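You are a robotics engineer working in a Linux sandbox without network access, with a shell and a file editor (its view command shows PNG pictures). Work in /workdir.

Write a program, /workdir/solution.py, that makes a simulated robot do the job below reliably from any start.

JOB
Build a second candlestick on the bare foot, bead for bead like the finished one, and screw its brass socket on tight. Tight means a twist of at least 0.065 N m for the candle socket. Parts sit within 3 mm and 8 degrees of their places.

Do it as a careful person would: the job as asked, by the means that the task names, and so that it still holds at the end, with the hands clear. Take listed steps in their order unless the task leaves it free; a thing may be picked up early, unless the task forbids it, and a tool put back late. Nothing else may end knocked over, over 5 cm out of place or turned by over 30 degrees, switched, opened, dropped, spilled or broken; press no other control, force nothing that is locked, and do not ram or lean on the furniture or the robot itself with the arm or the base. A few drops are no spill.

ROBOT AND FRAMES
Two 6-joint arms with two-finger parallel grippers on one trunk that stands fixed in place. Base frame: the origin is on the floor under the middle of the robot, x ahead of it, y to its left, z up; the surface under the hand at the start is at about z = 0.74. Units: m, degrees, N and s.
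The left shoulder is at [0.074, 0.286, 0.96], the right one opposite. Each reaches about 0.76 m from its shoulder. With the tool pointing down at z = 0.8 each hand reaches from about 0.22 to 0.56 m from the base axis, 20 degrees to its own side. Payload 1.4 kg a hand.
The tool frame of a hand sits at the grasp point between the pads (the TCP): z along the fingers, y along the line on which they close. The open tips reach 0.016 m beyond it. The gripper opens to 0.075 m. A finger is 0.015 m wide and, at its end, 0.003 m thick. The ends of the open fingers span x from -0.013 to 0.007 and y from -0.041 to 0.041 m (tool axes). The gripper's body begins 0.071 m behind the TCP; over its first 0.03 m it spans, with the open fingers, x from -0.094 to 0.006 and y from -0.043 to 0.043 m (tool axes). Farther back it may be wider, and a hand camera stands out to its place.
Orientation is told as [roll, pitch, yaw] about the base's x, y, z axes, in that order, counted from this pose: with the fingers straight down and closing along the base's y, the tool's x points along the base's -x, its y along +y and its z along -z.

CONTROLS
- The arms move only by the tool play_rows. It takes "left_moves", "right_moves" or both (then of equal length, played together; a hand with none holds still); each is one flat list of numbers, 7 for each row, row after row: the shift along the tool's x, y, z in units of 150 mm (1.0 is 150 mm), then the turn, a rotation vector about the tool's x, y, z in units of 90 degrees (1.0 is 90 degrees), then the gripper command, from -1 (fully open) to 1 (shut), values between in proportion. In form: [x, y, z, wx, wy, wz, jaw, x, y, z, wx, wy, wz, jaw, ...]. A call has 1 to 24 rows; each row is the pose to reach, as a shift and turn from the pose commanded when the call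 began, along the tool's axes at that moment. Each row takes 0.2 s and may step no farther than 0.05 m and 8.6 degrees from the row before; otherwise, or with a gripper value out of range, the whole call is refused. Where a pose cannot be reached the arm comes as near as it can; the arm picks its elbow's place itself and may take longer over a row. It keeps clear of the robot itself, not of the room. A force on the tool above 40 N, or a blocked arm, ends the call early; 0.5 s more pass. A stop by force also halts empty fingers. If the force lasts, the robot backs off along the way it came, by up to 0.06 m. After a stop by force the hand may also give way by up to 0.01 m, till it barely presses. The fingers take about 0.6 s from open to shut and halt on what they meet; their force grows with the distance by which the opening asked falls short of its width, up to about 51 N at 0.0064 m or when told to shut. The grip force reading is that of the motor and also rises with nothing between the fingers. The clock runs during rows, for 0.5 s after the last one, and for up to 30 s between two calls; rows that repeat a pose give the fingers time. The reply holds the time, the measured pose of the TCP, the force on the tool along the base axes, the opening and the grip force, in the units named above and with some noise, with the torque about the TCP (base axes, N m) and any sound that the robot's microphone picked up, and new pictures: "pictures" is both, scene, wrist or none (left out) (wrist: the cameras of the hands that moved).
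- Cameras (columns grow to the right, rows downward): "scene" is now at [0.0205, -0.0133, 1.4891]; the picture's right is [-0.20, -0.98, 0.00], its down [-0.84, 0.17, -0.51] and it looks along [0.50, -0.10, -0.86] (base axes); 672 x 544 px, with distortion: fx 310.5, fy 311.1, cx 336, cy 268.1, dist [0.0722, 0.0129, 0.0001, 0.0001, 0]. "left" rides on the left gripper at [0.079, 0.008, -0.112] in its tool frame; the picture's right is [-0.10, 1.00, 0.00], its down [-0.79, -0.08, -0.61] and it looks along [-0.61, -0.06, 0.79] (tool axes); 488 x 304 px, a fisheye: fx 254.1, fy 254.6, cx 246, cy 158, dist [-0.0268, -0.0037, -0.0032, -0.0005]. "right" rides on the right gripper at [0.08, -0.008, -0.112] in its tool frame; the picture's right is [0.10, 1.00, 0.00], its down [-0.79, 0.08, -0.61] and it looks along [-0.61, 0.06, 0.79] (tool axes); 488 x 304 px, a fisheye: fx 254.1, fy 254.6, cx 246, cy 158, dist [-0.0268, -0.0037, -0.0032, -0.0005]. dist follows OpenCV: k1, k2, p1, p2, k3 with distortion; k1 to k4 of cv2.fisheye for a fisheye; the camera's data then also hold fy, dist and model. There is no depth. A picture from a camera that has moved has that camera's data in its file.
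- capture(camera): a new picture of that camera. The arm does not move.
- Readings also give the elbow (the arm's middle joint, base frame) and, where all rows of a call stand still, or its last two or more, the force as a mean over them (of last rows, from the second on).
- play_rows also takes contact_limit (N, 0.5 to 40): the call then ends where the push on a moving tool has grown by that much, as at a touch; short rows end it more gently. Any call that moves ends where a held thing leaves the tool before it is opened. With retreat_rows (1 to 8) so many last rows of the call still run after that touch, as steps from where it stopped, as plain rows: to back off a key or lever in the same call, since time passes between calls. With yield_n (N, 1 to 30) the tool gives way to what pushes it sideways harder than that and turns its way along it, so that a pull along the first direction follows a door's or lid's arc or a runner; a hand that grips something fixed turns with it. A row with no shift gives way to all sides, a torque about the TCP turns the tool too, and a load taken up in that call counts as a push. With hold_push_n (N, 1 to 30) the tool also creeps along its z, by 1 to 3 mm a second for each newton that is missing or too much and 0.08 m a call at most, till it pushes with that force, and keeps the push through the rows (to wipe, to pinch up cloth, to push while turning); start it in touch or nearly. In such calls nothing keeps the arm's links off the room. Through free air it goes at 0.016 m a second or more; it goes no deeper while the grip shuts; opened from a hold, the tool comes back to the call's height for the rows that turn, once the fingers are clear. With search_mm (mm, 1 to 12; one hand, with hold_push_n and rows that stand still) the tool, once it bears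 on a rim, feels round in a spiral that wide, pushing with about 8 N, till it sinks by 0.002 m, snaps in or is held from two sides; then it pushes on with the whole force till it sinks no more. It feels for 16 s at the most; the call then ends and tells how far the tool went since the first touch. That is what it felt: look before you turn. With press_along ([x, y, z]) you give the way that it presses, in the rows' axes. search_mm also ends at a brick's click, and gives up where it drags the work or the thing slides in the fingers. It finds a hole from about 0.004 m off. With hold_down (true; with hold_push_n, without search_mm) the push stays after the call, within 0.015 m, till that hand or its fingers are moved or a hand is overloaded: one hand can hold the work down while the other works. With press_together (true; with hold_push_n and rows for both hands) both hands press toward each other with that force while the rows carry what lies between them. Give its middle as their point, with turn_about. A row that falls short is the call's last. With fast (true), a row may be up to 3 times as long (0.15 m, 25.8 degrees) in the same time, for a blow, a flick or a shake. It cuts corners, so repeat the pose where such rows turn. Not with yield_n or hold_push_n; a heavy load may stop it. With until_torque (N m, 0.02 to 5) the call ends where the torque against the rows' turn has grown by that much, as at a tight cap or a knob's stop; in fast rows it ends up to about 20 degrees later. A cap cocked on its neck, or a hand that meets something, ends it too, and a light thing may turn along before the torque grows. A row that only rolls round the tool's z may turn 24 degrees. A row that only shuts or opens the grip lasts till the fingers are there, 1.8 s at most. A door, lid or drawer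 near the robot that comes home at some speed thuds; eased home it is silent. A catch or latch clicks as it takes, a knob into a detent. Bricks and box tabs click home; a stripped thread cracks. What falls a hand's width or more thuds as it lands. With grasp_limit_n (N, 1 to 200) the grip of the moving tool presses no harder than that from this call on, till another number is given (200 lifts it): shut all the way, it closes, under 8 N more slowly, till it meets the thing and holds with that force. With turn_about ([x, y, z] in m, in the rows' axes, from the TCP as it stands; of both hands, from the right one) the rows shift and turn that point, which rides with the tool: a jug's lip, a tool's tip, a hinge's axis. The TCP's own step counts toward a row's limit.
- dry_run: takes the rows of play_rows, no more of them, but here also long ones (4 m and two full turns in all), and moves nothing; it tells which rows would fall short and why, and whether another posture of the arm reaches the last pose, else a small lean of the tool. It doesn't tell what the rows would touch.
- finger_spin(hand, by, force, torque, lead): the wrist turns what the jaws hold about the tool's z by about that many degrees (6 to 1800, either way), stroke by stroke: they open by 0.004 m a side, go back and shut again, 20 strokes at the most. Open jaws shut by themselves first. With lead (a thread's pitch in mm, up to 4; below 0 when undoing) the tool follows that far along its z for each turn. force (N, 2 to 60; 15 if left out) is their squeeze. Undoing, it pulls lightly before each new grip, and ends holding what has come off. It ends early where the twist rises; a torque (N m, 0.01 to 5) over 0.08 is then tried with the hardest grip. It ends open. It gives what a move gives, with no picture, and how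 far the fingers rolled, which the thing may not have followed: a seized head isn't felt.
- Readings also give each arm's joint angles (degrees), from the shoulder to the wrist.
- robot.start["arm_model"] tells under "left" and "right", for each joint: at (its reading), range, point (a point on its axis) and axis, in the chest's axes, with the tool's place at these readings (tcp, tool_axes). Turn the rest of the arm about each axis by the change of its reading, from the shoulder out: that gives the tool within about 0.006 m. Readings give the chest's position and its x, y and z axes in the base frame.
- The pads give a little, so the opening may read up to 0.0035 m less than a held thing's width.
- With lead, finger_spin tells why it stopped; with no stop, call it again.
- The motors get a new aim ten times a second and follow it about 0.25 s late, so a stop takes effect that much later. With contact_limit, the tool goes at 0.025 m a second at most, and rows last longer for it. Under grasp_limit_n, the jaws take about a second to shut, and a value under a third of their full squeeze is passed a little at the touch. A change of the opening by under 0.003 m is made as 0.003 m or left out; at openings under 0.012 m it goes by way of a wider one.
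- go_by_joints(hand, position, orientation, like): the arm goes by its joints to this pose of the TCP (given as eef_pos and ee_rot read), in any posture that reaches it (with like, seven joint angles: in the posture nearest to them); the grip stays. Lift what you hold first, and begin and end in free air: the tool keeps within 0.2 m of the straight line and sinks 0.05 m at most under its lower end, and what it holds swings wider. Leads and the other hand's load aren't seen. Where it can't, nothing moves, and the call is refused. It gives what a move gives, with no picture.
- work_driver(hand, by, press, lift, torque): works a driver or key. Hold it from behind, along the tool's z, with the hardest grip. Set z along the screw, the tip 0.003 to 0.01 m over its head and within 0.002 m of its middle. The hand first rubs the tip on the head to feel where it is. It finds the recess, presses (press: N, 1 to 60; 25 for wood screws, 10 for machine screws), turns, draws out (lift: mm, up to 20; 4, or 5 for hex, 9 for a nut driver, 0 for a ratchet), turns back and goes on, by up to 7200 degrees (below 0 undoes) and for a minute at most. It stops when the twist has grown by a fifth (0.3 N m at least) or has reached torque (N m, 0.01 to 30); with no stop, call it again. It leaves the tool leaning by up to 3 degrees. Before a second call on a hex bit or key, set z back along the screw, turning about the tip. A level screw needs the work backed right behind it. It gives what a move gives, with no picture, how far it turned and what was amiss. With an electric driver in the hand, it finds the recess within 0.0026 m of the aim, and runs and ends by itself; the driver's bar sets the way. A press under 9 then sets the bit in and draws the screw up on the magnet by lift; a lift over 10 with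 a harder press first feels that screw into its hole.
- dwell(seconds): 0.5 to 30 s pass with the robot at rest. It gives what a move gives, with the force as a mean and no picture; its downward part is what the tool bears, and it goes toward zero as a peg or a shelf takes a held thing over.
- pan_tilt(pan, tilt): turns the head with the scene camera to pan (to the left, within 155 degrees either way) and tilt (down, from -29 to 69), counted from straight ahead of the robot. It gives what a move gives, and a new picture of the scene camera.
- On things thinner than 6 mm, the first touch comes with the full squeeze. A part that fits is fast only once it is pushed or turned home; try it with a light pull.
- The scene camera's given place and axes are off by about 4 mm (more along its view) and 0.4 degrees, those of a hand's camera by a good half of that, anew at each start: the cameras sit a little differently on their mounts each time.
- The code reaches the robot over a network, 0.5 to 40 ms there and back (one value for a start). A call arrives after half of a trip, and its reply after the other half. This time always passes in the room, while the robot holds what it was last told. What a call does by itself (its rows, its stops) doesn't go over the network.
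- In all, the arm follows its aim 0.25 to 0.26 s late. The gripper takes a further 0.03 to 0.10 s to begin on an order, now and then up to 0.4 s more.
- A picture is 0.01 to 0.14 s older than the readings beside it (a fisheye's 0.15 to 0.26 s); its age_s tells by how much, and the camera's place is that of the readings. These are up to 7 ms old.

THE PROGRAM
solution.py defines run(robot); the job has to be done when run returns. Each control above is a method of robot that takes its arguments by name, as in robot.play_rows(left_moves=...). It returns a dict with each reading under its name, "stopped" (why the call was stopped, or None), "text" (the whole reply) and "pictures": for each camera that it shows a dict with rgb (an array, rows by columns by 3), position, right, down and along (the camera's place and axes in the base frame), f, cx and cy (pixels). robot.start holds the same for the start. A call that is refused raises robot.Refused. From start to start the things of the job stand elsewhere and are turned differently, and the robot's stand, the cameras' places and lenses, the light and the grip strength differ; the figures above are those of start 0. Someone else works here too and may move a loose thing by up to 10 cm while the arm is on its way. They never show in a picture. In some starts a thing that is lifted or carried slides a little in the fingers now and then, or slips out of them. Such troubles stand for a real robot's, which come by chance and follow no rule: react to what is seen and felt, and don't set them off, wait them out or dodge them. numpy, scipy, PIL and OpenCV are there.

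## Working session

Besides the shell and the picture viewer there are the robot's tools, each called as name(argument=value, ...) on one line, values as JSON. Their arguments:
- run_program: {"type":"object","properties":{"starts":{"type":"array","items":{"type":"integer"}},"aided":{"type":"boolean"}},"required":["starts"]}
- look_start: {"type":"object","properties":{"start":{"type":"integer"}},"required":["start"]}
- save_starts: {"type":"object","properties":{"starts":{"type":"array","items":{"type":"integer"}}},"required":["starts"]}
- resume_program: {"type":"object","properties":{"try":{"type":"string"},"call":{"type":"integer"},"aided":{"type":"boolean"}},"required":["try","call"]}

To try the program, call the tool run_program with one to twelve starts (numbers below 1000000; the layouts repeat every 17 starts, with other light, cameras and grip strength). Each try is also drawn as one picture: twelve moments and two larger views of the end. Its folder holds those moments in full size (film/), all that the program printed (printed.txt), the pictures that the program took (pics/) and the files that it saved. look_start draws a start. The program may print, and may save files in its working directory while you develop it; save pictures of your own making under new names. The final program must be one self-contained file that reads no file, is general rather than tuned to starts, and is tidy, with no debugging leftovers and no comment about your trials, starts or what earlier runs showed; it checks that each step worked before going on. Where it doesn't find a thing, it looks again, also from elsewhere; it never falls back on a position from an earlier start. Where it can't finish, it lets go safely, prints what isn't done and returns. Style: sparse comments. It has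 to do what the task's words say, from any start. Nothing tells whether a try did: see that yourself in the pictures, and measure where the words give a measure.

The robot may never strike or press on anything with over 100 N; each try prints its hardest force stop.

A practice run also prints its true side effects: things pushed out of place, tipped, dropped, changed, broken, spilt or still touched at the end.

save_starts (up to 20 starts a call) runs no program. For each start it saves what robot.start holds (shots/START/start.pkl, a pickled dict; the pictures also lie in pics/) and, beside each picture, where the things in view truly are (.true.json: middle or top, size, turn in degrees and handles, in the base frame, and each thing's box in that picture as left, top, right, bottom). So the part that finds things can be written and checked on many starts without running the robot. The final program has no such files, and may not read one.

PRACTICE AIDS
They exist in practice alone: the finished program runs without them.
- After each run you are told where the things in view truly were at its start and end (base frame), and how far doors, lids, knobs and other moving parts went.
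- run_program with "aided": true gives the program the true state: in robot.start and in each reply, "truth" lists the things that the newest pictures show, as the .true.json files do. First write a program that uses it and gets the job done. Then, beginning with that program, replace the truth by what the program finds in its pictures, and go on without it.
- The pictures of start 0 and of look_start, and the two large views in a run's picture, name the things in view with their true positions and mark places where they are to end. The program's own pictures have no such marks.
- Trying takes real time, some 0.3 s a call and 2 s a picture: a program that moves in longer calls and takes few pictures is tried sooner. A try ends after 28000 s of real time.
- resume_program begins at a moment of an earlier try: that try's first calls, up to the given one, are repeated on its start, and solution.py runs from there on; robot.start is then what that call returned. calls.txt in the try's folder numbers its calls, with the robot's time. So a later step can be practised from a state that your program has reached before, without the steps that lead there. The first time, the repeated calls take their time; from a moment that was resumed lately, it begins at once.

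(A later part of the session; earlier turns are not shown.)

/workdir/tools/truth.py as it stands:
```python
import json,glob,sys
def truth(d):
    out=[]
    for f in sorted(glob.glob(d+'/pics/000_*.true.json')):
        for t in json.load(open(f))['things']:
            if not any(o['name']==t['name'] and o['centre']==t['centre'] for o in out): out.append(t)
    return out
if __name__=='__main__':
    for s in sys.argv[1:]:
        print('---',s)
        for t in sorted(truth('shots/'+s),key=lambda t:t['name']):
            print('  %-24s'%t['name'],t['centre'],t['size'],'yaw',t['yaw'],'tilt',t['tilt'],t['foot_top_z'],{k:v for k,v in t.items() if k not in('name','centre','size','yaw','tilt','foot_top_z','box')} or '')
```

```bash
cd /workdir; cat > tools/mont.py <<'E'
import pickle,sys,json,numpy as np,cv2
# crops of the finished candlestick in every camera
tiles=[]
for s in range(17):
    st=pickle.load(open(f'shots/{s}/start.pkl','rb'))
    best=None
    for c in ('left','right','scene'):
        for t in json.load(open(f'shots/{s}/pics/000_{c}.true.json'))['things']:
            if t['name']=='finished candlestick':
                b=t['box']; a=(b[2]-b[0])*(b[3]-b[1])
                if best is None or a>best[0]: best=(a,c,b)
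    _,c,b=best
    im=st['pictures'][c]['rgb']
    cx,cy=(b[0]+b[2])//2,(b[1]+b[3])//2
    im=cv2.copyMakeBorder(im,80,80,80,80,0)
    cr=im[cy+80-70:cy+80+70,cx+80-50:cx+80+50]
    cr=cv2.resize(cr,None,fx=3,fy=3,interpolation=cv2.INTER_CUBIC)
    cv2.putText(cr,f'{s} {c}',(3,15),0,0.6,(255,255,0),2)
    tiles.append(cr)
tiles.append(np.zeros_like(tiles[0]))
M=np.vstack([np.hstack(tiles[i*6:i*6+6]) for i in range(3)])
cv2.imwrite('scratch/m.png',M[...,::-1])
E
python3 tools/mont.py
```

```text
Traceback (most recent call last):
  File "/workdir/tools/mont.py", line 10, in <module>
    b=t['box']; a=(b[2]-b[0])*(b[3]-b[1])
      ~^^^^^^^
KeyError: 'box'
```

View /workdir/scratch/m.png

```text
The path /workdir/scratch/m.png does not exist. Please provide a valid path.
```

```bash
cd /workdir; sed -i "s/if t\['name'\]=='finished candlestick':/if t['name']=='finished candlestick' and 'box' in t:/" tools/mont.py; python3 tools/mont.py; grep -L '"box"' shots/*/pics/*.true.json; python3 - <<'E'
import json,glob
for f in sorted(glob.glob('/workdir/shots/*/pics/*.true.json')):
    for t in json.load(open(f))['things']:
        if 'box' not in t: print(f,t); break
E
```

```text
/workdir/shots/0/pics/000_left.true.json {'name': 'candle socket', 'centre': [0.533, -0.222, 0.761], 'size': [0.042, 0.042, 0.038], 'yaw': 115.0, 'tilt': 49, 'foot_top_z': [0.727, 0.796]}
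/workdir/shots/0/pics/000_right.true.json {'name': 'blue round bead', 'centre': [0.481, -0.306, 0.764], 'size': [0.033, 0.033, 0.028], 'yaw': -47.0, 'tilt': 0, 'foot_top_z': [0.75, 0.778]}
/workdir/shots/10/pics/000_scene.true.json {'name': 'white disc bead', 'centre': [0.458, -0.018, 0.756], 'size': [0.032, 0.032, 0.012], 'yaw': -65.0, 'tilt': 0, 'foot_top_z': [0.75, 0.762]}
/workdir/shots/12/pics/000_left.true.json {'name': 'green barrel bead', 'centre': [0.633, 0.052, 0.751], 'size': [0.022, 0.022, 0.028], 'yaw': -178.0, 'tilt': 90, 'foot_top_z': [0.736, 0.766]}
/workdir/shots/12/pics/000_right.true.json {'name': 'orange round bead', 'centre': [0.615, -0.086, 0.761], 'size': [0.026, 0.026, 0.022], 'yaw': 162.0, 'tilt': 0, 'foot_top_z': [0.75, 0.772]}
/workdir/shots/14/pics/000_left.true.json {'name': 'orange round bead', 'centre': [0.577, -0.229, 0.761], 'size': [0.026, 0.026, 0.022], 'yaw': 69.0, 'tilt': 0, 'foot_top_z': [0.75, 0.772]}
/workdir/shots/14/pics/000_scene.true.json {'name': 'black barrel bead', 'centre': [0.47, 0.03, 0.764], 'size': [0.022, 0.022, 0.028], 'yaw': -88.0, 'tilt': 0, 'foot_top_z': [0.75, 0.778]}
/workdir/shots/15/pics/000_right.true.json {'name': 'brass spacer bead', 'centre': [0.582, 0.159, 0.755], 'size': [0.026, 0.026, 0.011], 'yaw': 60.0, 'tilt': 0, 'foot_top_z': [0.75, 0.761]}
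/workdir/shots/15/pics/000_scene.true.json {'name': 'green barrel bead', 'centre': [0.608, -0.134, 0.764], 'size': [0.022, 0.022, 0.028], 'yaw': -14.0, 'tilt': 0, 'foot_top_z': [0.75, 0.778]}
/workdir/shots/16/pics/000_scene.true.json {'name': 'green barrel bead', 'centre': [0.451, -0.32, 0.764], 'size': [0.022, 0.022, 0.028], 'yaw': -180.0, 'tilt': 0, 'foot_top_z': [0.75, 0.778]}
/workdir/shots/2/pics/000_left.true.json {'name': 'red bicone bead', 'centre': [0.499, -0.002, 0.762], 'size': [0.03, 0.03, 0.024], 'yaw': 14.0, 'tilt': 0, 'foot_top_z': [0.75, 0.774]}
/workdir/shots/2/pics/000_right.true.json {'name': 'green barrel bead', 'centre': [0.541, -0.24, 0.754], 'size': [0.022, 0.022, 0.028], 'yaw': 163.0, 'tilt': 180, 'foot_top_z': [0.74, 0.768]}
/workdir/shots/4/pics/000_right.true.json {'name': 'red bicone bead', 'centre': [0.551, 0.125, 0.762], 'size': [0.03, 0.03, 0.024], 'yaw': -78.0, 'tilt': 0, 'foot_top_z': [0.75, 0.774]}
/workdir/shots/4/pics/000_scene.true.json {'name': 'blue round bead', 'centre': [0.518, -0.079, 0.764], 'size': [0.033, 0.033, 0.028], 'yaw': 4.0, 'tilt': 0, 'foot_top_z': [0.75, 0.778]}
/workdir/shots/5/pics/000_right.true.json {'name': 'red bicone bead', 'centre': [0.612, 0.081, 0.762], 'size': [0.03, 0.03, 0.024], 'yaw': -87.0, 'tilt': 0, 'foot_top_z': [0.75, 0.774]}
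/workdir/shots/5/pics/000_scene.true.json {'name': 'orange round bead', 'centre': [0.471, 0.191, 0.761], 'size': [0.026, 0.026, 0.022], 'yaw': 69.0, 'tilt': 0, 'foot_top_z': [0.75, 0.772]}
/workdir/shots/6/pics/000_left.true.json {'name': 'candlestick foot', 'centre': [0.561, -0.064, 0.834], 'size': [0.096, 0.096, 0.168], 'yaw': 95.0, 'tilt': 0, 'foot_top_z': [0.75, 0.918]}
/workdir/shots/6/pics/000_right.true.json {'name': 'orange round bead', 'centre': [0.58, -0.294, 0.761], 'size': [0.026, 0.026, 0.022], 'yaw': 178.0, 'tilt': 0, 'foot_top_z': [0.75, 0.772]}
/workdir/shots/6/pics/000_scene.true.json {'name': 'candle socket', 'centre': [0.527, -0.199, 0.769], 'size': [0.042, 0.042, 0.038], 'yaw': 27.0, 'tilt': 0, 'foot_top_z': [0.75, 0.788]}
/workdir/shots/8/pics/000_scene.true.json {'name': 'black barrel bead', 'centre': [0.415, 0.147, 0.764], 'size': [0.022, 0.022, 0.028], 'yaw': -90.0, 'tilt': 0, 'foot_top_z': [0.75, 0.778]}
/workdir/shots/9/pics/000_left.true.json {'name': 'brass spacer bead', 'centre': [0.454, -0.132, 0.755], 'size': [0.026, 0.026, 0.011], 'yaw': 117.0, 'tilt': 0, 'foot_top_z': [0.75, 0.761]}
/workdir/shots/9/pics/000_right.true.json {'name': 'red bicone bead', 'centre': [0.468, -0.01, 0.762], 'size': [0.03, 0.03, 0.024], 'yaw': -102.0, 'tilt': 0, 'foot_top_z': [0.75, 0.774]}
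/workdir/shots/9/pics/000_scene.true.json {'name': 'orange round bead', 'centre': [0.56, -0.143, 0.761], 'size': [0.026, 0.026, 0.022], 'yaw': -29.0, 'tilt': 0, 'foot_top_z': [0.75, 0.772]}
```

View /workdir/scratch/m.png

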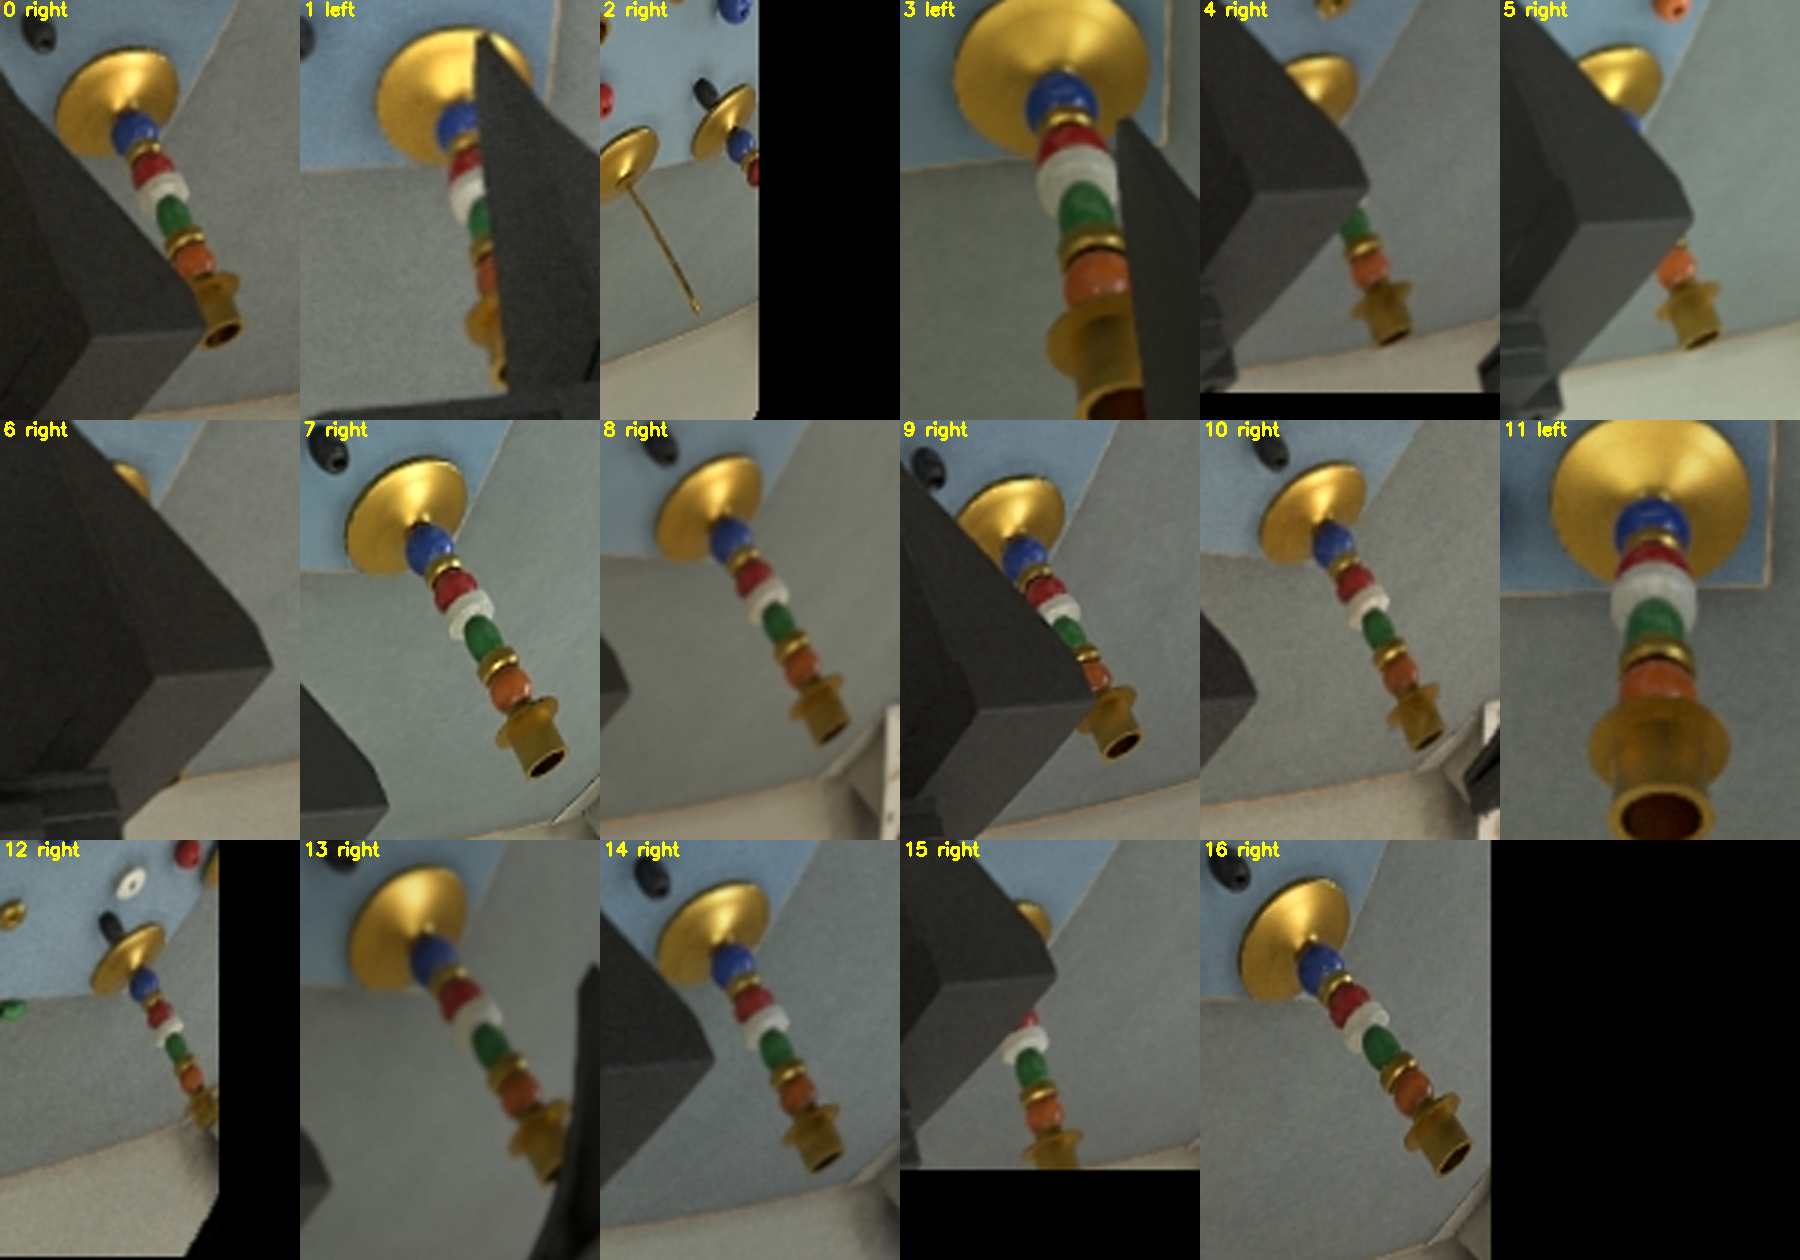

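```bash
cd /workdir; cat > tools/kin0.py <<'E'
import pickle,numpy as np
from scipy.spatial.transform import Rotation as Rot
np.set_printoptions(precision=4,suppress=True,linewidth=150)
for s in (0,1,5):
  st=pickle.load(open(f'shots/{s}/start.pkl','rb'))
  for side in('left','right'):
    m=st['arm_model'][side]
    at=np.array(m['at']);P=np.array(m['point']);A=np.array(m['axis'])
    q=np.array([0,0,0,90,90,90,0.])
    R=np.eye(3);t=np.zeros(3);pts=[];ax=[]
    for i in range(7):
        pts.append(R@P[i]+t);ax.append(R@A[i])
        if np.linalg.norm(A[i])<.5: continue
        a=A[i]/np.linalg.norm(A[i])
        Ri=Rot.from_rotvec(a*np.radians(q[i]-at[i])).as_matrix()
        t=R@(P[i]-Ri@P[i])+t;R=R@Ri
    print(s,side);print(np.hstack([pts,ax]));print(R@m['tcp']+t,(R@np.array(m['tool_axes']).T).ravel())
E
python3 tools/kin0.py
python3 - <<'E'
import pickle,cv2,numpy as np
T=[cv2.resize(pickle.load(open(f'/workdir/shots/{s}/start.pkl','rb'))['pictures']['scene']['rgb'],None,fx=.6,fy=.6,interpolation=cv2.INTER_AREA) for s in range(1,17)]
cv2.imwrite('/workdir/scratch/m.png',np.vstack([np.hstack(T[i*4:i*4+4]) for i in range(4)])[...,::-1])
E
```

```text
0 left
[[ 0.06    0.3    -0.0409  0.      0.     -1.    ]
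 [ 0.0799  0.3     0.      0.0001  1.      0.    ]
 [ 0.0799  0.3     0.      0.      0.      0.    ]
 [ 0.08    0.3     0.264   0.0001  1.      0.    ]
 [ 0.325   0.3     0.324   0.0001  1.     -0.    ]
 [ 0.3645  0.2999  0.25    1.     -0.     -0.0001]
 [ 0.325   0.3     0.2147  0.0001  0.      1.    ]]
[0.2809 0.2999 0.0837] [-1.      0.0001 -0.0001  0.0001  1.     -0.      0.0001 -0.     -1.    ]
0 right
[[ 0.06   -0.3    -0.0409  0.      0.      1.    ]
 [ 0.08   -0.2999 -0.     -0.      1.      0.    ]
 [ 0.08   -0.2999 -0.      0.      0.      0.    ]
 [ 0.08   -0.3     0.264  -0.      1.      0.    ]
 [ 0.325  -0.3     0.324  -0.      1.      0.    ]
 [ 0.3645 -0.3     0.25   -1.      0.      0.    ]
 [ 0.325  -0.3     0.2147  0.      0.     -1.    ]]
[ 0.281  -0.3     0.0837] [-1.      0.      0.      0.0001  1.      0.     -0.     -0.0001 -1.    ]
1 left
[[ 0.06    0.3    -0.0409  0.      0.     -1.    ]
 [ 0.08    0.3    -0.     -0.0001  1.      0.    ]
 [ 0.08    0.3    -0.      0.      0.      0.    ]
 [ 0.08    0.3     0.264  -0.0001  1.      0.    ]
 [ 0.325   0.2999  0.324  -0.0001  1.     -0.    ]
 [ 0.3645  0.3     0.2499  1.      0.0001 -0.0001]
 [ 0.3251  0.3     0.2147  0.      0.0001  1.    ]]
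[0.281  0.3001 0.0837] [-1.      0.     -0.     -0.      1.     -0.0001  0.0001 -0.0001 -1.    ]
1 right
[[ 0.06   -0.3    -0.0409  0.      0.      1.    ]
 [ 0.08   -0.3     0.      0.      1.      0.    ]
 [ 0.08   -0.3     0.      0.      0.      0.    ]
 [ 0.08   -0.3     0.264   0.      1.     -0.    ]
 [ 0.325  -0.3     0.324   0.      1.     -0.    ]
 [ 0.3645 -0.3     0.2499 -1.      0.      0.0001]
 [ 0.325  -0.3     0.2147 -0.0001  0.0001 -1.    ]]
[ 0.281  -0.3     0.0837] [-1.      0.     -0.0001 -0.      1.      0.0001  0.0001  0.0001 -1.    ]
5 left
[[ 0.06    0.3    -0.0409  0.      0.     -1.    ]
 [ 0.08    0.3     0.      0.      1.      0.    ]
 [ 0.08    0.3     0.      0.      0.      0.    ]
 [ 0.08    0.3     0.264   0.      1.      0.    ]
 [ 0.325   0.3     0.324   0.      1.      0.    ]
 [ 0.3645  0.3     0.2501  1.     -0.0001  0.0001]
 [ 0.3251  0.3     0.2147 -0.      0.0001  1.    ]]
[0.281  0.3    0.0837] [-1.      0.0001  0.     -0.      1.     -0.0001 -0.     -0.0001 -1.    ]
5 right
[[ 0.06   -0.3    -0.0409  0.      0.      1.    ]
 [ 0.08   -0.3     0.     -0.0001  1.      0.    ]
 [ 0.08   -0.3     0.      0.      0.      0.    ]
 [ 0.08   -0.2999  0.264  -0.0001  1.      0.    ]
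 [ 0.325  -0.2999  0.324  -0.0001  1.      0.    ]
 [ 0.3645 -0.3     0.25   -1.     -0.0001 -0.0002]
 [ 0.325  -0.3     0.2147  0.0002 -0.     -1.    ]]
[ 0.2811 -0.2999  0.0837] [-1.     -0.0001  0.0002 -0.0001  1.     -0.     -0.0002 -0.0001 -1.    ]
```

View /workdir/scratch/m.png

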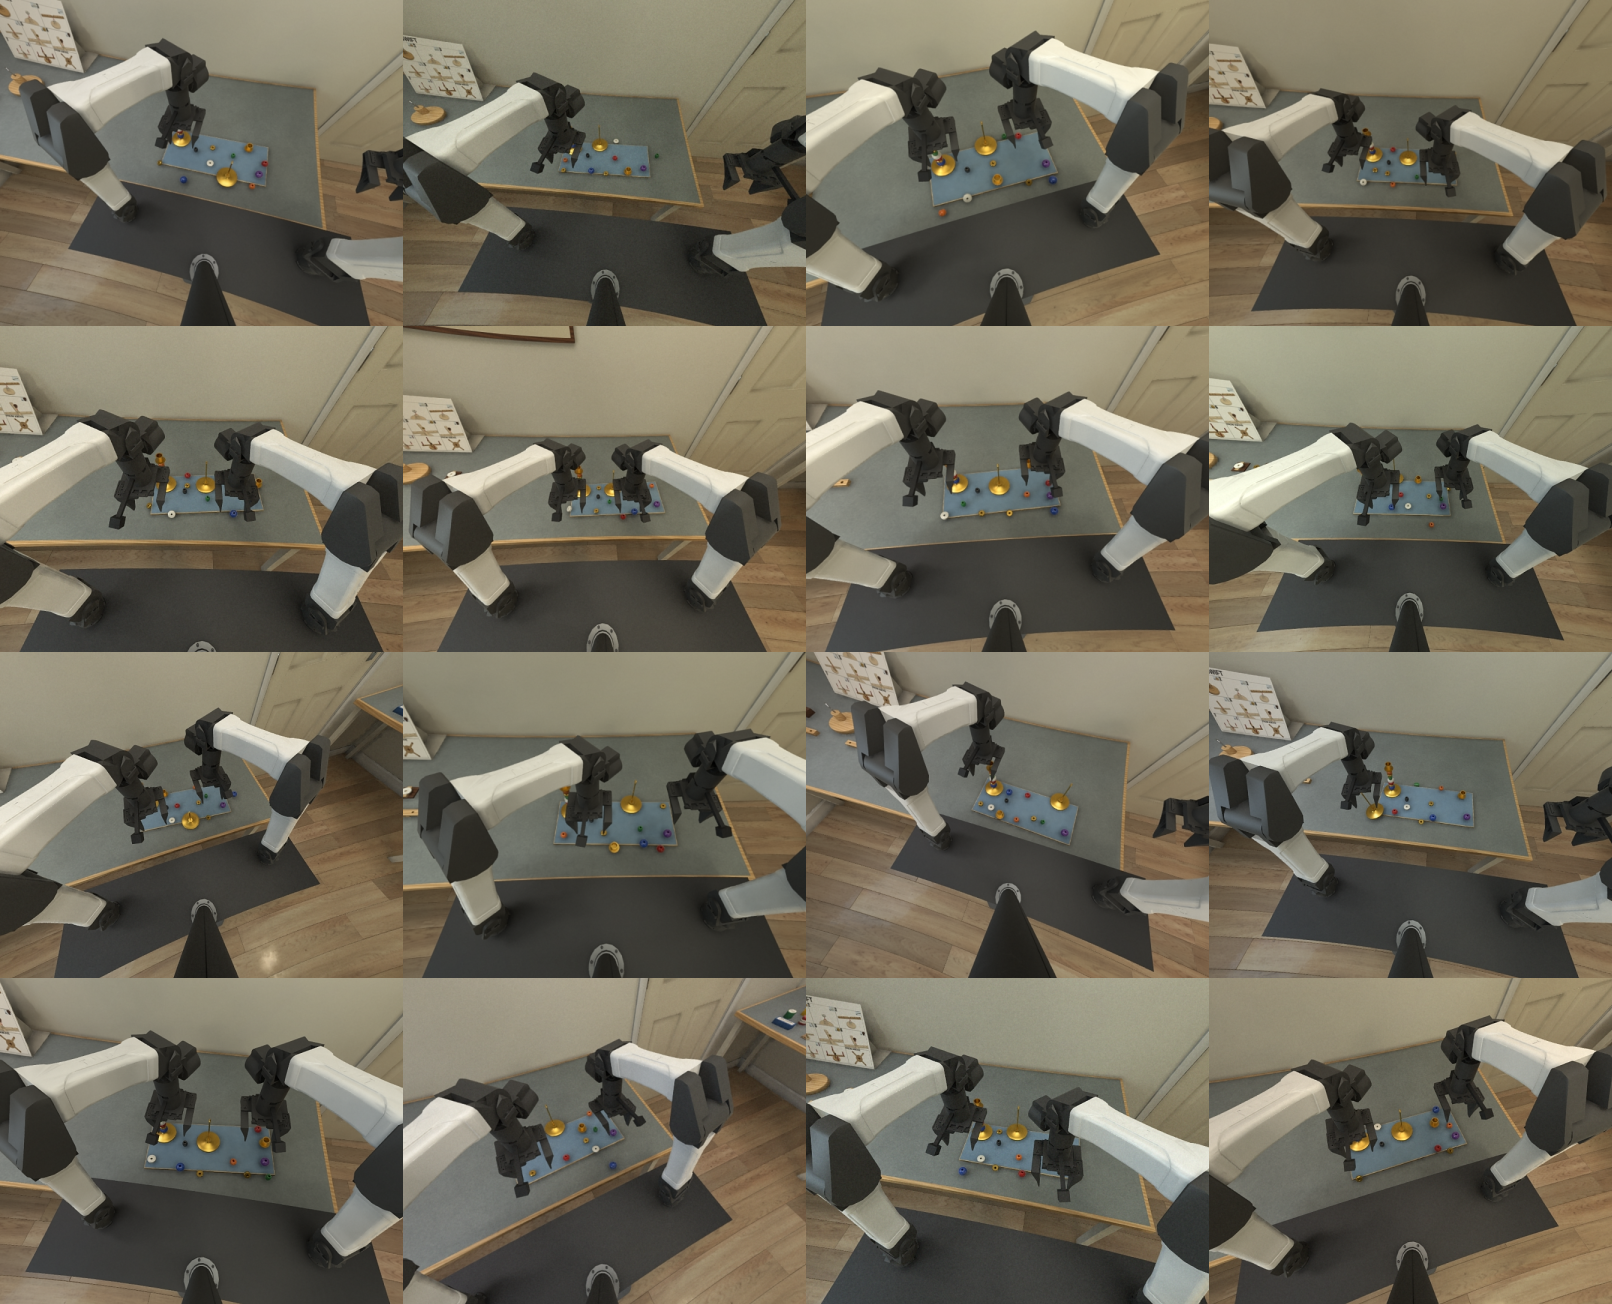

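save_starts(starts=[17,18,29])

```text
shots/17: start.pkl, pics/000_scene.true.json, pics/000_right.true.json, pics/000_left.true.json
shots/18: start.pkl, pics/000_scene.true.json, pics/000_right.true.json, pics/000_left.true.json
shots/29: start.pkl, pics/000_scene.true.json, pics/000_right.true.json, pics/000_left.true.json
```

```bash
cd /workdir; python3 tools/truth.py 17 29 | head -12; mkdir -p src; cat > src/base.py <<'E'
import math

import cv2
import numpy as np
from scipy.optimize import least_squares
from scipy.spatial.transform import Rotation

UP = np.array([0.0, 0.0, 1.0])
FINGERS_DOWN = np.diag([-1.0, 1.0, -1.0])
JAW_SPAN = 0.075


def unit(v):
    v = np.asarray(v, float)
    return v / np.linalg.norm(v)


def rot(vec):
    return Rotation.from_rotvec(vec).as_matrix()


def rotvec(R):
    return Rotation.from_matrix(R).as_rotvec()


def angle(a, b):
    return math.degrees(math.acos(np.clip(unit(a) @ unit(b), -1, 1)))


def turn_between(a, b):
    """Shortest rotation that takes direction a to direction b."""
    axis = np.cross(unit(a), unit(b))
    size = np.linalg.norm(axis)
    return rot(axis / size * math.atan2(size, unit(a) @ unit(b))) if size > 1e-9 else np.eye(3)


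def tool_axes(yaw, lean=0.0, roll=0.0):
    """Tool axes for fingers that point down, leaning forward by lean, and then turned by yaw."""
    return Rotation.from_euler('xyz', [roll, -lean, yaw], degrees=True).as_matrix() @ FINGERS_DOWN


class Kinematics:
    """Closed-form kinematics of one arm, with the link sizes taken from the robot's own model."""

    def __init__(self, start, side):
        m = start['arm_model'][side]
        at, points, axes = (np.array(m[k], float) for k in ('at', 'point', 'axis'))
        self.chest = np.array(start['chest position'], float)
        R, t, pts, dirs = np.eye(3), np.zeros(3), [], []
        for i, q in enumerate([0, 0, 0, 90, 90, 90, 0]):
            pts.append(R @ points[i] + t)
            dirs.append(R @ axes[i])
            if np.linalg.norm(axes[i]) > 0.5:
                step = rot(unit(axes[i]) * math.radians(q - at[i]))
                t = R @ (points[i] - step @ points[i]) + t
                R = R @ step
        tcp = R @ np.array(m['tcp']) + t
        self.sign = np.sign([dirs[0][2], dirs[5][0], dirs[6][2]])
        self.root = self.chest + [pts[0][0], pts[0][1], pts[1][2]]
        self.offset = pts[1][0] - pts[0][0]
        self.upper = pts[3][2] - pts[1][2]
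        fore = pts[4] - pts[3]
        self.fore, self.bend = math.hypot(fore[0], fore[2]), math.atan2(fore[2], fore[0])
        self.wrist = pts[4][2] - pts[5][2]
        self.hand = np.array([pts[6][0] - tcp[0], 0.0, pts[5][2] - tcp[2]])
        self.limits = np.array(m['range'], float)

    def solve(self, p, R):
        """Joint angles, the margin to the nearest limit in degrees, and the arm's skeleton."""
        w = p - R @ self.hand
        d = w - self.root
        az = math.atan2(d[1], d[0])
        out, side = np.array([math.cos(az), math.sin(az), 0]), np.array([-math.sin(az), math.cos(az), 0])
        z = R[:, 2]
        swing = math.asin(np.clip(z @ side, -1, 1))
        pitch = math.atan2(-(z @ out), -z[2])
        link = -math.sin(pitch) * out - math.cos(pitch) * UP
        x0 = -math.cos(pitch) * out + math.sin(pitch) * UP
        roll = math.atan2(np.cross(x0, R[:, 0]) @ -z, x0 @ R[:, 0])
        j5 = w - self.wrist * link
        r, h = (j5 - self.root) @ out - self.offset, j5[2] - self.root[2]
        span = math.hypot(r, h)
        c = (self.upper ** 2 + self.fore ** 2 - span ** 2) / (2 * self.upper * self.fore)
        if c <= -1 or c >= 1:
            return None, -10 - 1000 * abs(span - self.upper - self.fore), None
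        inner = math.acos(c)
        q2 = math.atan2(r, h) - math.asin(self.fore * math.sin(inner) / span)
        q4 = math.pi + self.bend - inner
        q = np.degrees([az * self.sign[0], q2, 0, q4, pitch + math.pi - q2 - q4,
                        math.pi / 2 + swing * self.sign[1], roll * self.sign[2]])
        gaps = np.minimum(q - self.limits[:, 0], self.limits[:, 1] - q)
        gaps[2] = (180 - math.degrees(inner)) / 2 - 4
        shoulder = self.root + self.offset * out
        elbow = shoulder + self.upper * (math.sin(q2) * out + math.cos(q2) * UP)
        return q, float(gaps.min()), np.array([shoulder, elbow, j5, w])
E
cat > tools/kin1.py <<'E'
import sys,pickle; sys.path.insert(0,'src')
from base import *
np.set_printoptions(precision=2,suppress=True,linewidth=170)
for s in (0,1):
  st=pickle.load(open(f'shots/{s}/start.pkl','rb'))
  for side in('left','right'):
    k=Kinematics(st,side)
    R=Rotation.from_euler('xyz',st[side+'_ee_rot'],degrees=True).as_matrix()@FINGERS_DOWN
    q,m,sk=k.solve(np.array(st[side+'_eef_pos']),R)
    print(q,m,st[side+'_joint angles'],sk[1],st[side+'_elbow'])
print(vars(k))
# reach: radial distance from the first axis
for z in (0.755,0.85,0.9,0.95,1.0,1.05):
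  for lean in (-30,-15,0,15,30,45,60):
    out=[]
    for yaw in (0,60,90,110):
      ok=[r for r in np.arange(0.05,0.8,0.005) if k.solve(np.array([0.06+r,-0.3,z]),tool_axes(yaw,lean))[1]>2]
      out.append('%.3f-%.3f'%(min(ok),max(ok)) if ok else '     -     ')
    print(z,lean,out)
E
python3 tools/kin1.py
```

```text
--- 17
  black barrel bead        [0.422, 0.004, 0.764] [0.022, 0.022, 0.028] yaw -92.0 tilt 0 [0.75, 0.778] 
  blue project board       [0.418, -0.096, 0.745] [0.5, 0.21, 0.01] yaw -92.0 tilt 0 [0.74, 0.75] 
  blue round bead          [0.481, -0.306, 0.764] [0.033, 0.033, 0.028] yaw -47.0 tilt 0 [0.75, 0.778] 
  brass spacer bead        [0.407, -0.035, 0.755] [0.026, 0.026, 0.011] yaw 4.0 tilt 0 [0.75, 0.761] 
  brass spacer bead        [0.345, 0.057, 0.755] [0.026, 0.026, 0.011] yaw -96.0 tilt 0 [0.75, 0.761] 
  candle socket            [0.533, -0.222, 0.761] [0.042, 0.042, 0.038] yaw 115.0 tilt 49 [0.727, 0.796] 
  candlestick foot         [0.493, -0.074, 0.834] [0.096, 0.096, 0.168] yaw -90.0 tilt 0 [0.75, 0.918] 
  finished candlestick     [0.477, 0.092, 0.848] [0.096, 0.096, 0.197] yaw -92.0 tilt 0 [0.75, 0.947] 
  green barrel bead        [0.299, -0.063, 0.754] [0.022, 0.022, 0.028] yaw -167.0 tilt 0 [0.74, 0.768] 
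  orange round bead        [0.346, -0.114, 0.761] [0.026, 0.026, 0.022] yaw 62.0 tilt 0 [0.75, 0.772] 
  purple round bead        [0.349, -0.306, 0.764] [0.033, 0.033, 0.028] yaw -92.0 tilt 0 [0.75, 0.778] 
[43.79 15.71  0.   82.29 81.28 88.77 42.8 ] 6.724788181525582 [43.8, 15.7, 0.0, 82.3, 81.3, 88.7, 42.8] [0.13 0.24 1.21] [0.1262, 0.2369, 1.214]
[23.69  4.05  0.   91.77 83.62 88.94 23.09] 4.3785808455410375 [23.7, 4.0, 0.0, 91.8, 83.6, 88.9, 23.1] [ 0.1  -0.28  1.22] [0.095, -0.285, 1.2229]
[26.94  9.21  0.   87.57 82.73 89.02 26.54] 5.27174490866814 [26.9, 9.3, 0.0, 87.6, 82.7, 89.0, 26.5] [0.12 0.27 1.22] [0.116, 0.2719, 1.2211]
[-27.07   6.27   0.   101.06  73.75  91.2  -26.37] 14.250301274408713 [-27.1, 6.3, 0.0, 101.1, 73.7, 91.2, -26.3] [ 0.1  -0.32  1.22] [0.1037, -0.3219, 1.2221]
{'chest': array([0.  , 0.  , 0.96]), 'sign': array([ 1., -1., -1.]), 'root': array([ 0.06, -0.3 ,  0.96]), 'offset': np.float64(0.019991245740144575), 'upper': np.float64(0.26400532076551286), 'fore': 0.252247298805425, 'bend': 0.24008849530555493, 'wrist': np.float64(0.07405557667600926), 'hand': array([0.04, 0.  , 0.17]), 'limits': array([[-148.,  173.],
       [ -88.,  118.],
       [   0.,    0.],
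       [   2.,  175.],
       [ -88.,   88.],
       [   2.,  178.],
       [-118.,  118.]])}
0.755 -30 ['0.050-0.350', '0.050-0.430', '0.050-0.505', '0.050-0.565']
0.755 -15 ['0.050-0.425', '0.050-0.470', '0.050-0.520', '0.095-0.560']
0.755 0 ['0.065-0.485', '0.080-0.505', '0.100-0.530', '0.115-0.545']
0.755 15 ['0.130-0.550', '0.115-0.540', '0.105-0.530', '0.100-0.525']
0.755 30 ['0.195-0.615', '0.135-0.570', '0.110-0.525', '     -     ']
0.755 45 ['0.255-0.670', '0.110-0.595', '0.255-0.510', '     -     ']
0.755 60 ['0.330-0.715', '0.175-0.620', '     -     ', '     -     ']
0.85 -30 ['0.050-0.305', '0.050-0.395', '0.050-0.500', '0.050-0.560']
0.85 -15 ['0.050-0.390', '0.050-0.450', '0.050-0.510', '0.050-0.545']
0.85 0 ['0.050-0.470', '0.050-0.490', '0.050-0.510', '0.050-0.530']
0.85 15 ['0.050-0.535', '0.050-0.525', '0.050-0.515', '0.050-0.500']
0.85 30 ['0.070-0.600', '0.055-0.555', '0.110-0.505', '     -     ']
0.85 45 ['0.185-0.660', '0.110-0.585', '0.255-0.490', '     -     ']
0.85 60 ['0.290-0.715', '0.175-0.615', '     -     ', '     -     ']
0.9 -30 ['0.050-0.250', '0.050-0.350', '0.050-0.475', '0.050-0.545']
0.9 -15 ['0.050-0.355', '0.050-0.420', '0.050-0.485', '0.050-0.530']
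0.9 0 ['0.050-0.450', '0.050-0.470', '0.050-0.490', '0.050-0.505']
0.9 15 ['0.050-0.515', '0.050-0.505', '0.050-0.490', '0.060-0.470']
0.9 30 ['0.050-0.585', '0.070-0.540', '0.110-0.480', '     -     ']
0.9 45 ['0.120-0.650', '0.110-0.570', '0.255-0.455', '     -     ']
0.9 60 ['0.185-0.710', '0.175-0.605', '     -     ', '     -     ']
0.95 -30 ['0.085-0.110', '0.070-0.270', '0.080-0.435', '0.090-0.530']
0.95 -15 ['0.050-0.285', '0.060-0.365', '0.075-0.445', '0.090-0.500']
0.95 0 ['0.050-0.410', '0.055-0.430', '0.075-0.450', '0.090-0.465']
0.95 15 ['0.050-0.495', '0.065-0.480', '0.090-0.445', '0.115-0.415']
0.95 30 ['0.050-0.565', '0.095-0.515', '0.130-0.430', '     -     ']
0.95 45 ['0.090-0.635', '0.130-0.550', '0.255-0.385', '     -     ']
0.95 60 ['0.160-0.695', '0.175-0.585', '     -     ', '     -     ']
1.0 -30 ['     -     ', '     -     ', '0.200-0.350', '0.165-0.490']
1.0 -15 ['     -     ', '     -     ', '0.165-0.375', '0.155-0.450']
1.0 0 ['0.110-0.335', '0.130-0.355', '0.150-0.380', '0.165-0.395']
1.0 15 ['0.075-0.460', '0.115-0.430', '0.170-0.370', '     -     ']
1.0 30 ['0.060-0.535', '0.130-0.485', '0.245-0.320', '     -     ']
1.0 45 ['0.090-0.610', '0.165-0.525', '     -     ', '     -     ']
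1.0 60 ['0.125-0.675', '0.200-0.565', '     -     ', '     -     ']
1.05 -30 ['     -     ', '     -     ', '     -     ', '0.260-0.410']
1.05 -15 ['     -     ', '     -     ', '     -     ', '     -     ']
1.05 0 ['     -     ', '     -     ', '     -     ', '     -     ']
1.05 15 ['0.140-0.400', '0.230-0.315', '     -     ', '     -     ']
1.05 30 ['0.090-0.500', '0.195-0.420', '     -     ', '     -     ']
1.05 45 ['0.090-0.580', '0.210-0.485', '     -     ', '     -     ']
1.05 60 ['0.125-0.655', '0.235-0.535', '     -     ', '     -     ']
```

```bash
cd /workdir; cat > src/arm0.py <<'E'


class Arm:
    def __init__(self, robot, side):
        self.robot, self.side = robot, side
        self.kin = Kinematics(robot.start, side)
        self.read(robot.start)
        self.aim_p, self.aim_R, self.jaw = self.p.copy(), self.R.copy(), -1.0

    def read(self, reply):
        self.reply = reply
        self.p = np.array(reply[self.side + '_eef_pos'], float)
        self.R = Rotation.from_euler('xyz', reply[self.side + '_ee_rot'], degrees=True).as_matrix() @ FINGERS_DOWN
        self.width = reply[self.side + '_grip_width']
        self.q = np.array(reply[self.side + '_joint angles'])
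        return reply

    def jump(self, p, R):
        rpy = Rotation.from_matrix(R @ FINGERS_DOWN).as_euler('xyz', degrees=True)
        q = self.kin.solve(np.array(p), R)[0]
        r = self.robot.go_by_joints(hand=self.side, position=[float(v) for v in p], orientation=[float(v) for v in rpy], like=[float(v) for v in q])
        self.aim_p, self.aim_R = np.array(p, float), R
        return self.read(r)

    def play(self, poses, **kw):
        for i in range(0, len(poses), 24):
            rows = []
            for p, R, jaw in poses[i:i + 24]:
                rows += list(self.aim_R.T @ (p - self.aim_p) / 0.15) + list(rotvec(self.aim_R.T @ R) / (math.pi / 2)) + [jaw]
            r = self.robot.play_rows(**{self.side + '_moves': [float(v) for v in rows]}, **kw)
            self.aim_p, self.aim_R, self.jaw = p, R, jaw
            self.read(r)
            if r['stopped']:
                break
        return r

    def go(self, p=None, R=None, jaw=None, step=0.03, turn=7, hold=0, **kw):
        p = self.aim_p if p is None else np.array(p, float)
        R = self.aim_R if R is None else R
        jaw = self.jaw if jaw is None else jaw
        v = rotvec(R @ self.aim_R.T)
        n = max(1, math.ceil(np.linalg.norm(p - self.aim_p) / step), math.ceil(math.degrees(np.linalg.norm(v)) / turn))
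        poses = [(self.aim_p + (p - self.aim_p) * k / n, rot(v * k / n) @ self.aim_R, jaw) for k in range(1, n + 1)]
        return self.play(poses + poses[-1:] * hold, **kw)

    def err(self):
        return 'dp %s dR %s dq %s' % (np.round((self.p - self.aim_p) * 1000, 1), np.round(np.degrees(rotvec(self.R @ self.aim_R.T)), 1),
            np.round(np.delete(self.q - self.kin.solve(self.aim_p, self.aim_R)[0], 2), 2))


import pickle, time
class Rec:
    def __init__(self, robot):
        self._r, self.start, self.Refused, self.log = robot, robot.start, robot.Refused, [('start', {}, robot.start, '')]
        self.tag = ''
    def __getattr__(self, name):
        f = getattr(self._r, name)
        def call(**kw):
            r = f(**kw)
            self.log.append((name, kw, r, self.tag))
            return r
        return call
    def save(self):
        pickle.dump(self.log, open('log.pkl', 'wb'))

def run(robot):
    np.set_printoptions(precision=4, suppress=True, linewidth=170)
    r = Rec(robot)
    try:
        experiment(r)
    finally:
        r.save()
E
cat > scratch/e1.py <<'E'

def experiment(robot):
    L, R = Arm(robot, 'left'), Arm(robot, 'right')
    t0=time.time()
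    r = L.jump([0.22, 0.48, 1.0], tool_axes(30, 10)); print(r['text']); print(L.err())
    r = R.jump([0.22, -0.48, 1.0], tool_axes(-30, 10)); print(R.err())
    r = robot.pan_tilt(pan=0, tilt=58)
    print(r.keys()); print(time.time()-t0)
    T = {t['name']: np.array(t['centre']) for t in r['truth']}
    print(r['truth'][0])
    foot = T['candlestick foot']
    tip = foot + [0, 0, 0.084]
    Rr = tool_axes(45, 45)
    R.jump(tip + [-0.06, -0.06, 0.07], Rr); print(R.err())
    R.go(tip + [-0.03, -0.03, 0.03], pictures='wrist'); print(R.err())
    R.go(tip + [0.0, 0.0, 0.0], pictures='wrist'); print(R.err())
    R.go(tip + [0.02, 0.02, -0.015], pictures='wrist'); print(R.err())
    R.go(tip + [-0.05, -0.05, 0.0]); print(R.err())
    R.go(tip + [-0.05, -0.05, -0.09], pictures='wrist'); print(R.err())
    R.go(tip + [-0.05, -0.1, -0.03]); print(R.err())
    for name in ('green barrel bead', 'candle socket', 'red bicone bead', 'orange round bead'):
        c = T[name]
        az = math.degrees(math.atan2(c[1] + 0.3, c[0] - 0.06))
        for lean in (-15, 20):
            Rr = tool_axes(az if name[0] != 'g' else 10, lean)
            if R.kin.solve(c + [0, 0, 0.045], Rr)[1] < 1: Rr = tool_axes(az, 0)
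            R.go(c + [0, -0.03, 0.1], Rr)
            R.go(c + [0, 0, 0.045], Rr, pictures='wrist'); print(name, R.err())
        R.go(c + [0, -0.03, 0.1], Rr)
    print(time.time()-t0)
    R.go([0.36, -0.15, 0.95], tool_axes(35, 10)); print(R.err())
    r = robot.dwell(seconds=2); R.read(r); print('dwell', R.err())
    for ax in np.eye(3):
        for s in [1] * 8 + [-1] * 8:
            p0 = R.p.copy()
            R.go(R.aim_p + ax * s * 0.001)
            print(ax * s, np.round((R.p - p0) * 1000, 1), R.err(), R.reply['right_ft_force'])
    print(time.time()-t0, R.reply['time'])
    for j in (-0.5, 0, 0.5, 1):
        R.go(jaw=j, pictures='wrist'); print(j, R.width, R.reply['right_finger_force'])
E
cat src/base.py src/arm0.py scratch/e1.py > solution.py
```

```text
(no output)
```

run_program(starts=[1], aided=true)

```text
start 1: the program ran to its end; ended at 81 s after 84 calls; force stops 0; side effects: none; picture: runs/004_start1/film.png
truly, at the start (base frame, m): candlestick foot middle [0.313, -0.026, 0.834], turned 1.0 degrees; blue round bead middle [0.253, 0.164, 0.757], turned 36.0 degrees; brass spacer bead middle [0.45, 0.069, 0.755], turned -16.0 degrees; red bicone bead middle [0.417, -0.187, 0.762], turned -47.0 degrees; white disc bead middle [0.362, 0.063, 0.756], turned -144.0 degrees; green barrel bead middle [0.423, -0.037, 0.764], turned 72.0 degrees; brass spacer bead middle [0.311, 0.301, 0.751], turned 162.0 degrees; orange round bead middle [0.297, -0.143, 0.751], turned -169.0 degrees; candle socket middle [0.483, -0.105, 0.769], turned -60.0 degrees; black barrel bead middle [0.415, 0.147, 0.764], turned -90.0 degrees; finished candlestick middle [0.467, 0.237, 0.848], turned -90.0 degrees; blue project board middle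 [0.415, 0.047, 0.745], turned -90.0 degrees; purple round bead middle [0.355, -0.165, 0.764], turned -90.0 degrees
truly, at the end (base frame, m): candlestick foot middle [0.313, -0.026, 0.834], turned 1.0 degrees; blue round bead middle [0.253, 0.164, 0.757], turned 36.0 degrees; brass spacer bead middle [0.45, 0.069, 0.755], turned -16.0 degrees; red bicone bead middle [0.417, -0.187, 0.762], turned -47.0 degrees; white disc bead middle [0.362, 0.063, 0.756], turned -144.0 degrees; green barrel bead middle [0.423, -0.037, 0.764], turned 72.0 degrees; brass spacer bead middle [0.311, 0.301, 0.751], turned 162.0 degrees; orange round bead middle [0.297, -0.143, 0.751], turned -169.0 degrees; candle socket middle [0.483, -0.105, 0.769], turned -60.0 degrees; purple round bead middle [0.355, -0.165, 0.764], turned -90.0 degrees; blue project board middle [0.415, 0.047, 0.745], turned -90.0 degrees; black barrel bead middle [0.415, 0.147, 0.764], turned -90.0 degrees; finished candlestick middle [0.467, 0.237, 0.848], turned -90.0 degrees
5, 0.4, 0.5]
[-0. -1. -0.] [ 0.1 -0.1  0.1] dp [ 4.6  2.6 23.7] dR [ 0.  -1.1 -0.3] dq [ 0.19  0.06 -5.41  4.36  0.55  0.37] [1.0, 0.7, 1.0]
[-0. -1. -0.] [ 0.  -0.2  0. ] dp [ 4.6  3.4 23.7] dR [ 0.  -1.1 -0.3] dq [ 0.33  0.16 -5.54  4.38  0.57  0.51] [0.6, 1.5, 0.9]
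[-0. -1. -0.] [ 0.  -0.1  0. ] dp [ 4.6  4.3 23.7] dR [ 0.  -1.1 -0.3] dq [ 0.48  0.26 -5.66  4.41  0.6   0.66] [2.1, 1.5, 1.5]
[0. 0. 1.] [-0.1 -0.1  0. ] dp [ 4.5  4.2 22.7] dR [ 0.  -1.1 -0.3] dq [ 0.48  0.28 -5.46  4.18  0.6   0.66] [2.1, 2.3, 0.2]
[0. 0. 1.] [ 0.  -0.1  0. ] dp [ 4.5  4.1 21.7] dR [ 0.  -1.1 -0.3] dq [ 0.48  0.3  -5.25  3.96  0.6   0.66] [0.8, 1.9, 0.5]
[0. 0. 1.] [-0.6 -0.7  0. ] dp [ 3.9  3.4 20.7] dR [-0.1 -0.9 -0.3] dq [ 0.38  0.31 -5.05  3.94  0.6   0.66] [-0.4, 1.4, 0.6]
[0. 0. 1.] [-0.1  0.   0. ] dp [ 3.8  3.4 19.7] dR [-0.1 -0.9 -0.3] dq [ 0.38  0.33 -4.84  3.71  0.6   0.66] [0.6, 1.3, 0.2]
[0. 0. 1.] [-1.7 -0.7  0. ] dp [ 2.1  2.7 18.7] dR [-0.2 -0.5 -0.3] dq [ 0.38  0.34 -4.63  3.99  0.6   0.66] [0.0, 1.2, -1.7]
[0. 0. 1.] [-0.2 -0.2  0. ] dp [ 1.9  2.5 17.7] dR [-0.3 -0.4 -0.3] dq [ 0.38  0.36 -4.42  3.86  0.6   0.66] [-0.5, 0.6, -0.8]
[0. 0. 1.] [-1.3 -1.   0.2] dp [ 0.6  1.5 16.9] dR [-0.5 -0.2 -0.4] dq [ 0.38  0.37 -4.21  3.94  0.6   0.66] [-2.5, -0.8, -2.4]
[0. 0. 1.] [-0.5 -0.4  0. ] dp [ 0.1  1.1 15.9] dR [-0.5  0.  -0.4] dq [ 0.38  0.38 -4.1   3.92  0.6   0.66] [-1.9, 0.4, -1.9]
[-0. -0. -1.] [-0.1  0.   0.1] dp [ 0.   1.1 17. ] dR [-0.5  0.  -0.4] dq [ 0.38  0.37 -4.31  4.14  0.6   0.66] [-2.6, -0.6, -3.4]
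[-0. -0. -1.] [0.1 0.  0. ] dp [ 0.1  1.1 18. ] dR [-0.5  0.  -0.4] dq [ 0.38  0.36 -4.52  4.36  0.6   0.66] [-2.3, -0.6, -2.5]
[-0. -0. -1.] [0.  0.1 0.1] dp [ 0.1  1.2 19.1] dR [-0.5  0.  -0.4] dq [ 0.38  0.34 -4.73  4.59  0.6   0.66] [-0.2, 0.6, -0.8]
[-0. -0. -1.] [0.1 0.  0. ] dp [ 0.2  1.2 20.1] dR [-0.5  0.  -0.4] dq [ 0.38  0.33 -4.94  4.81  0.6   0.66] [-0.6, 0.5, -0.7]
[-0. -0. -1.] [ 0.  -0.1 -0.1] dp [ 0.2  1.1 21. ] dR [-0.5  0.  -0.4] dq [ 0.38  0.31 -5.15  5.04  0.6   0.66] [1.3, 1.4, 0.5]
[-0. -0. -1.] [0. 0. 0.] dp [ 0.2  1.1 22. ] dR [-0.5  0.  -0.4] dq [ 0.38  0.3  -5.35  5.26  0.6   0.66] [2.2, 0.8, 1.0]
[-0. -0. -1.] [ 0.   0.  -0.1] dp [ 0.2  1.1 22.9] dR [-0.5  0.  -0.4] dq [ 0.38  0.28 -5.46  5.48  0.6   0.66] [2.2, 2.1, 1.9]
[-0. -0. -1.] [-0.1  0.   0. ] dp [ 0.1  1.1 23.9] dR [-0.5  0.  -0.4] dq [ 0.38  0.26 -5.66  5.71  0.6   0.66] [2.9, 1.7, 1.6]
28.59097456932068 76.8
-0.5 0.056 0.0
0 0.038 0.0
0.5 0.019 0.0
1 0.0 41.8
```

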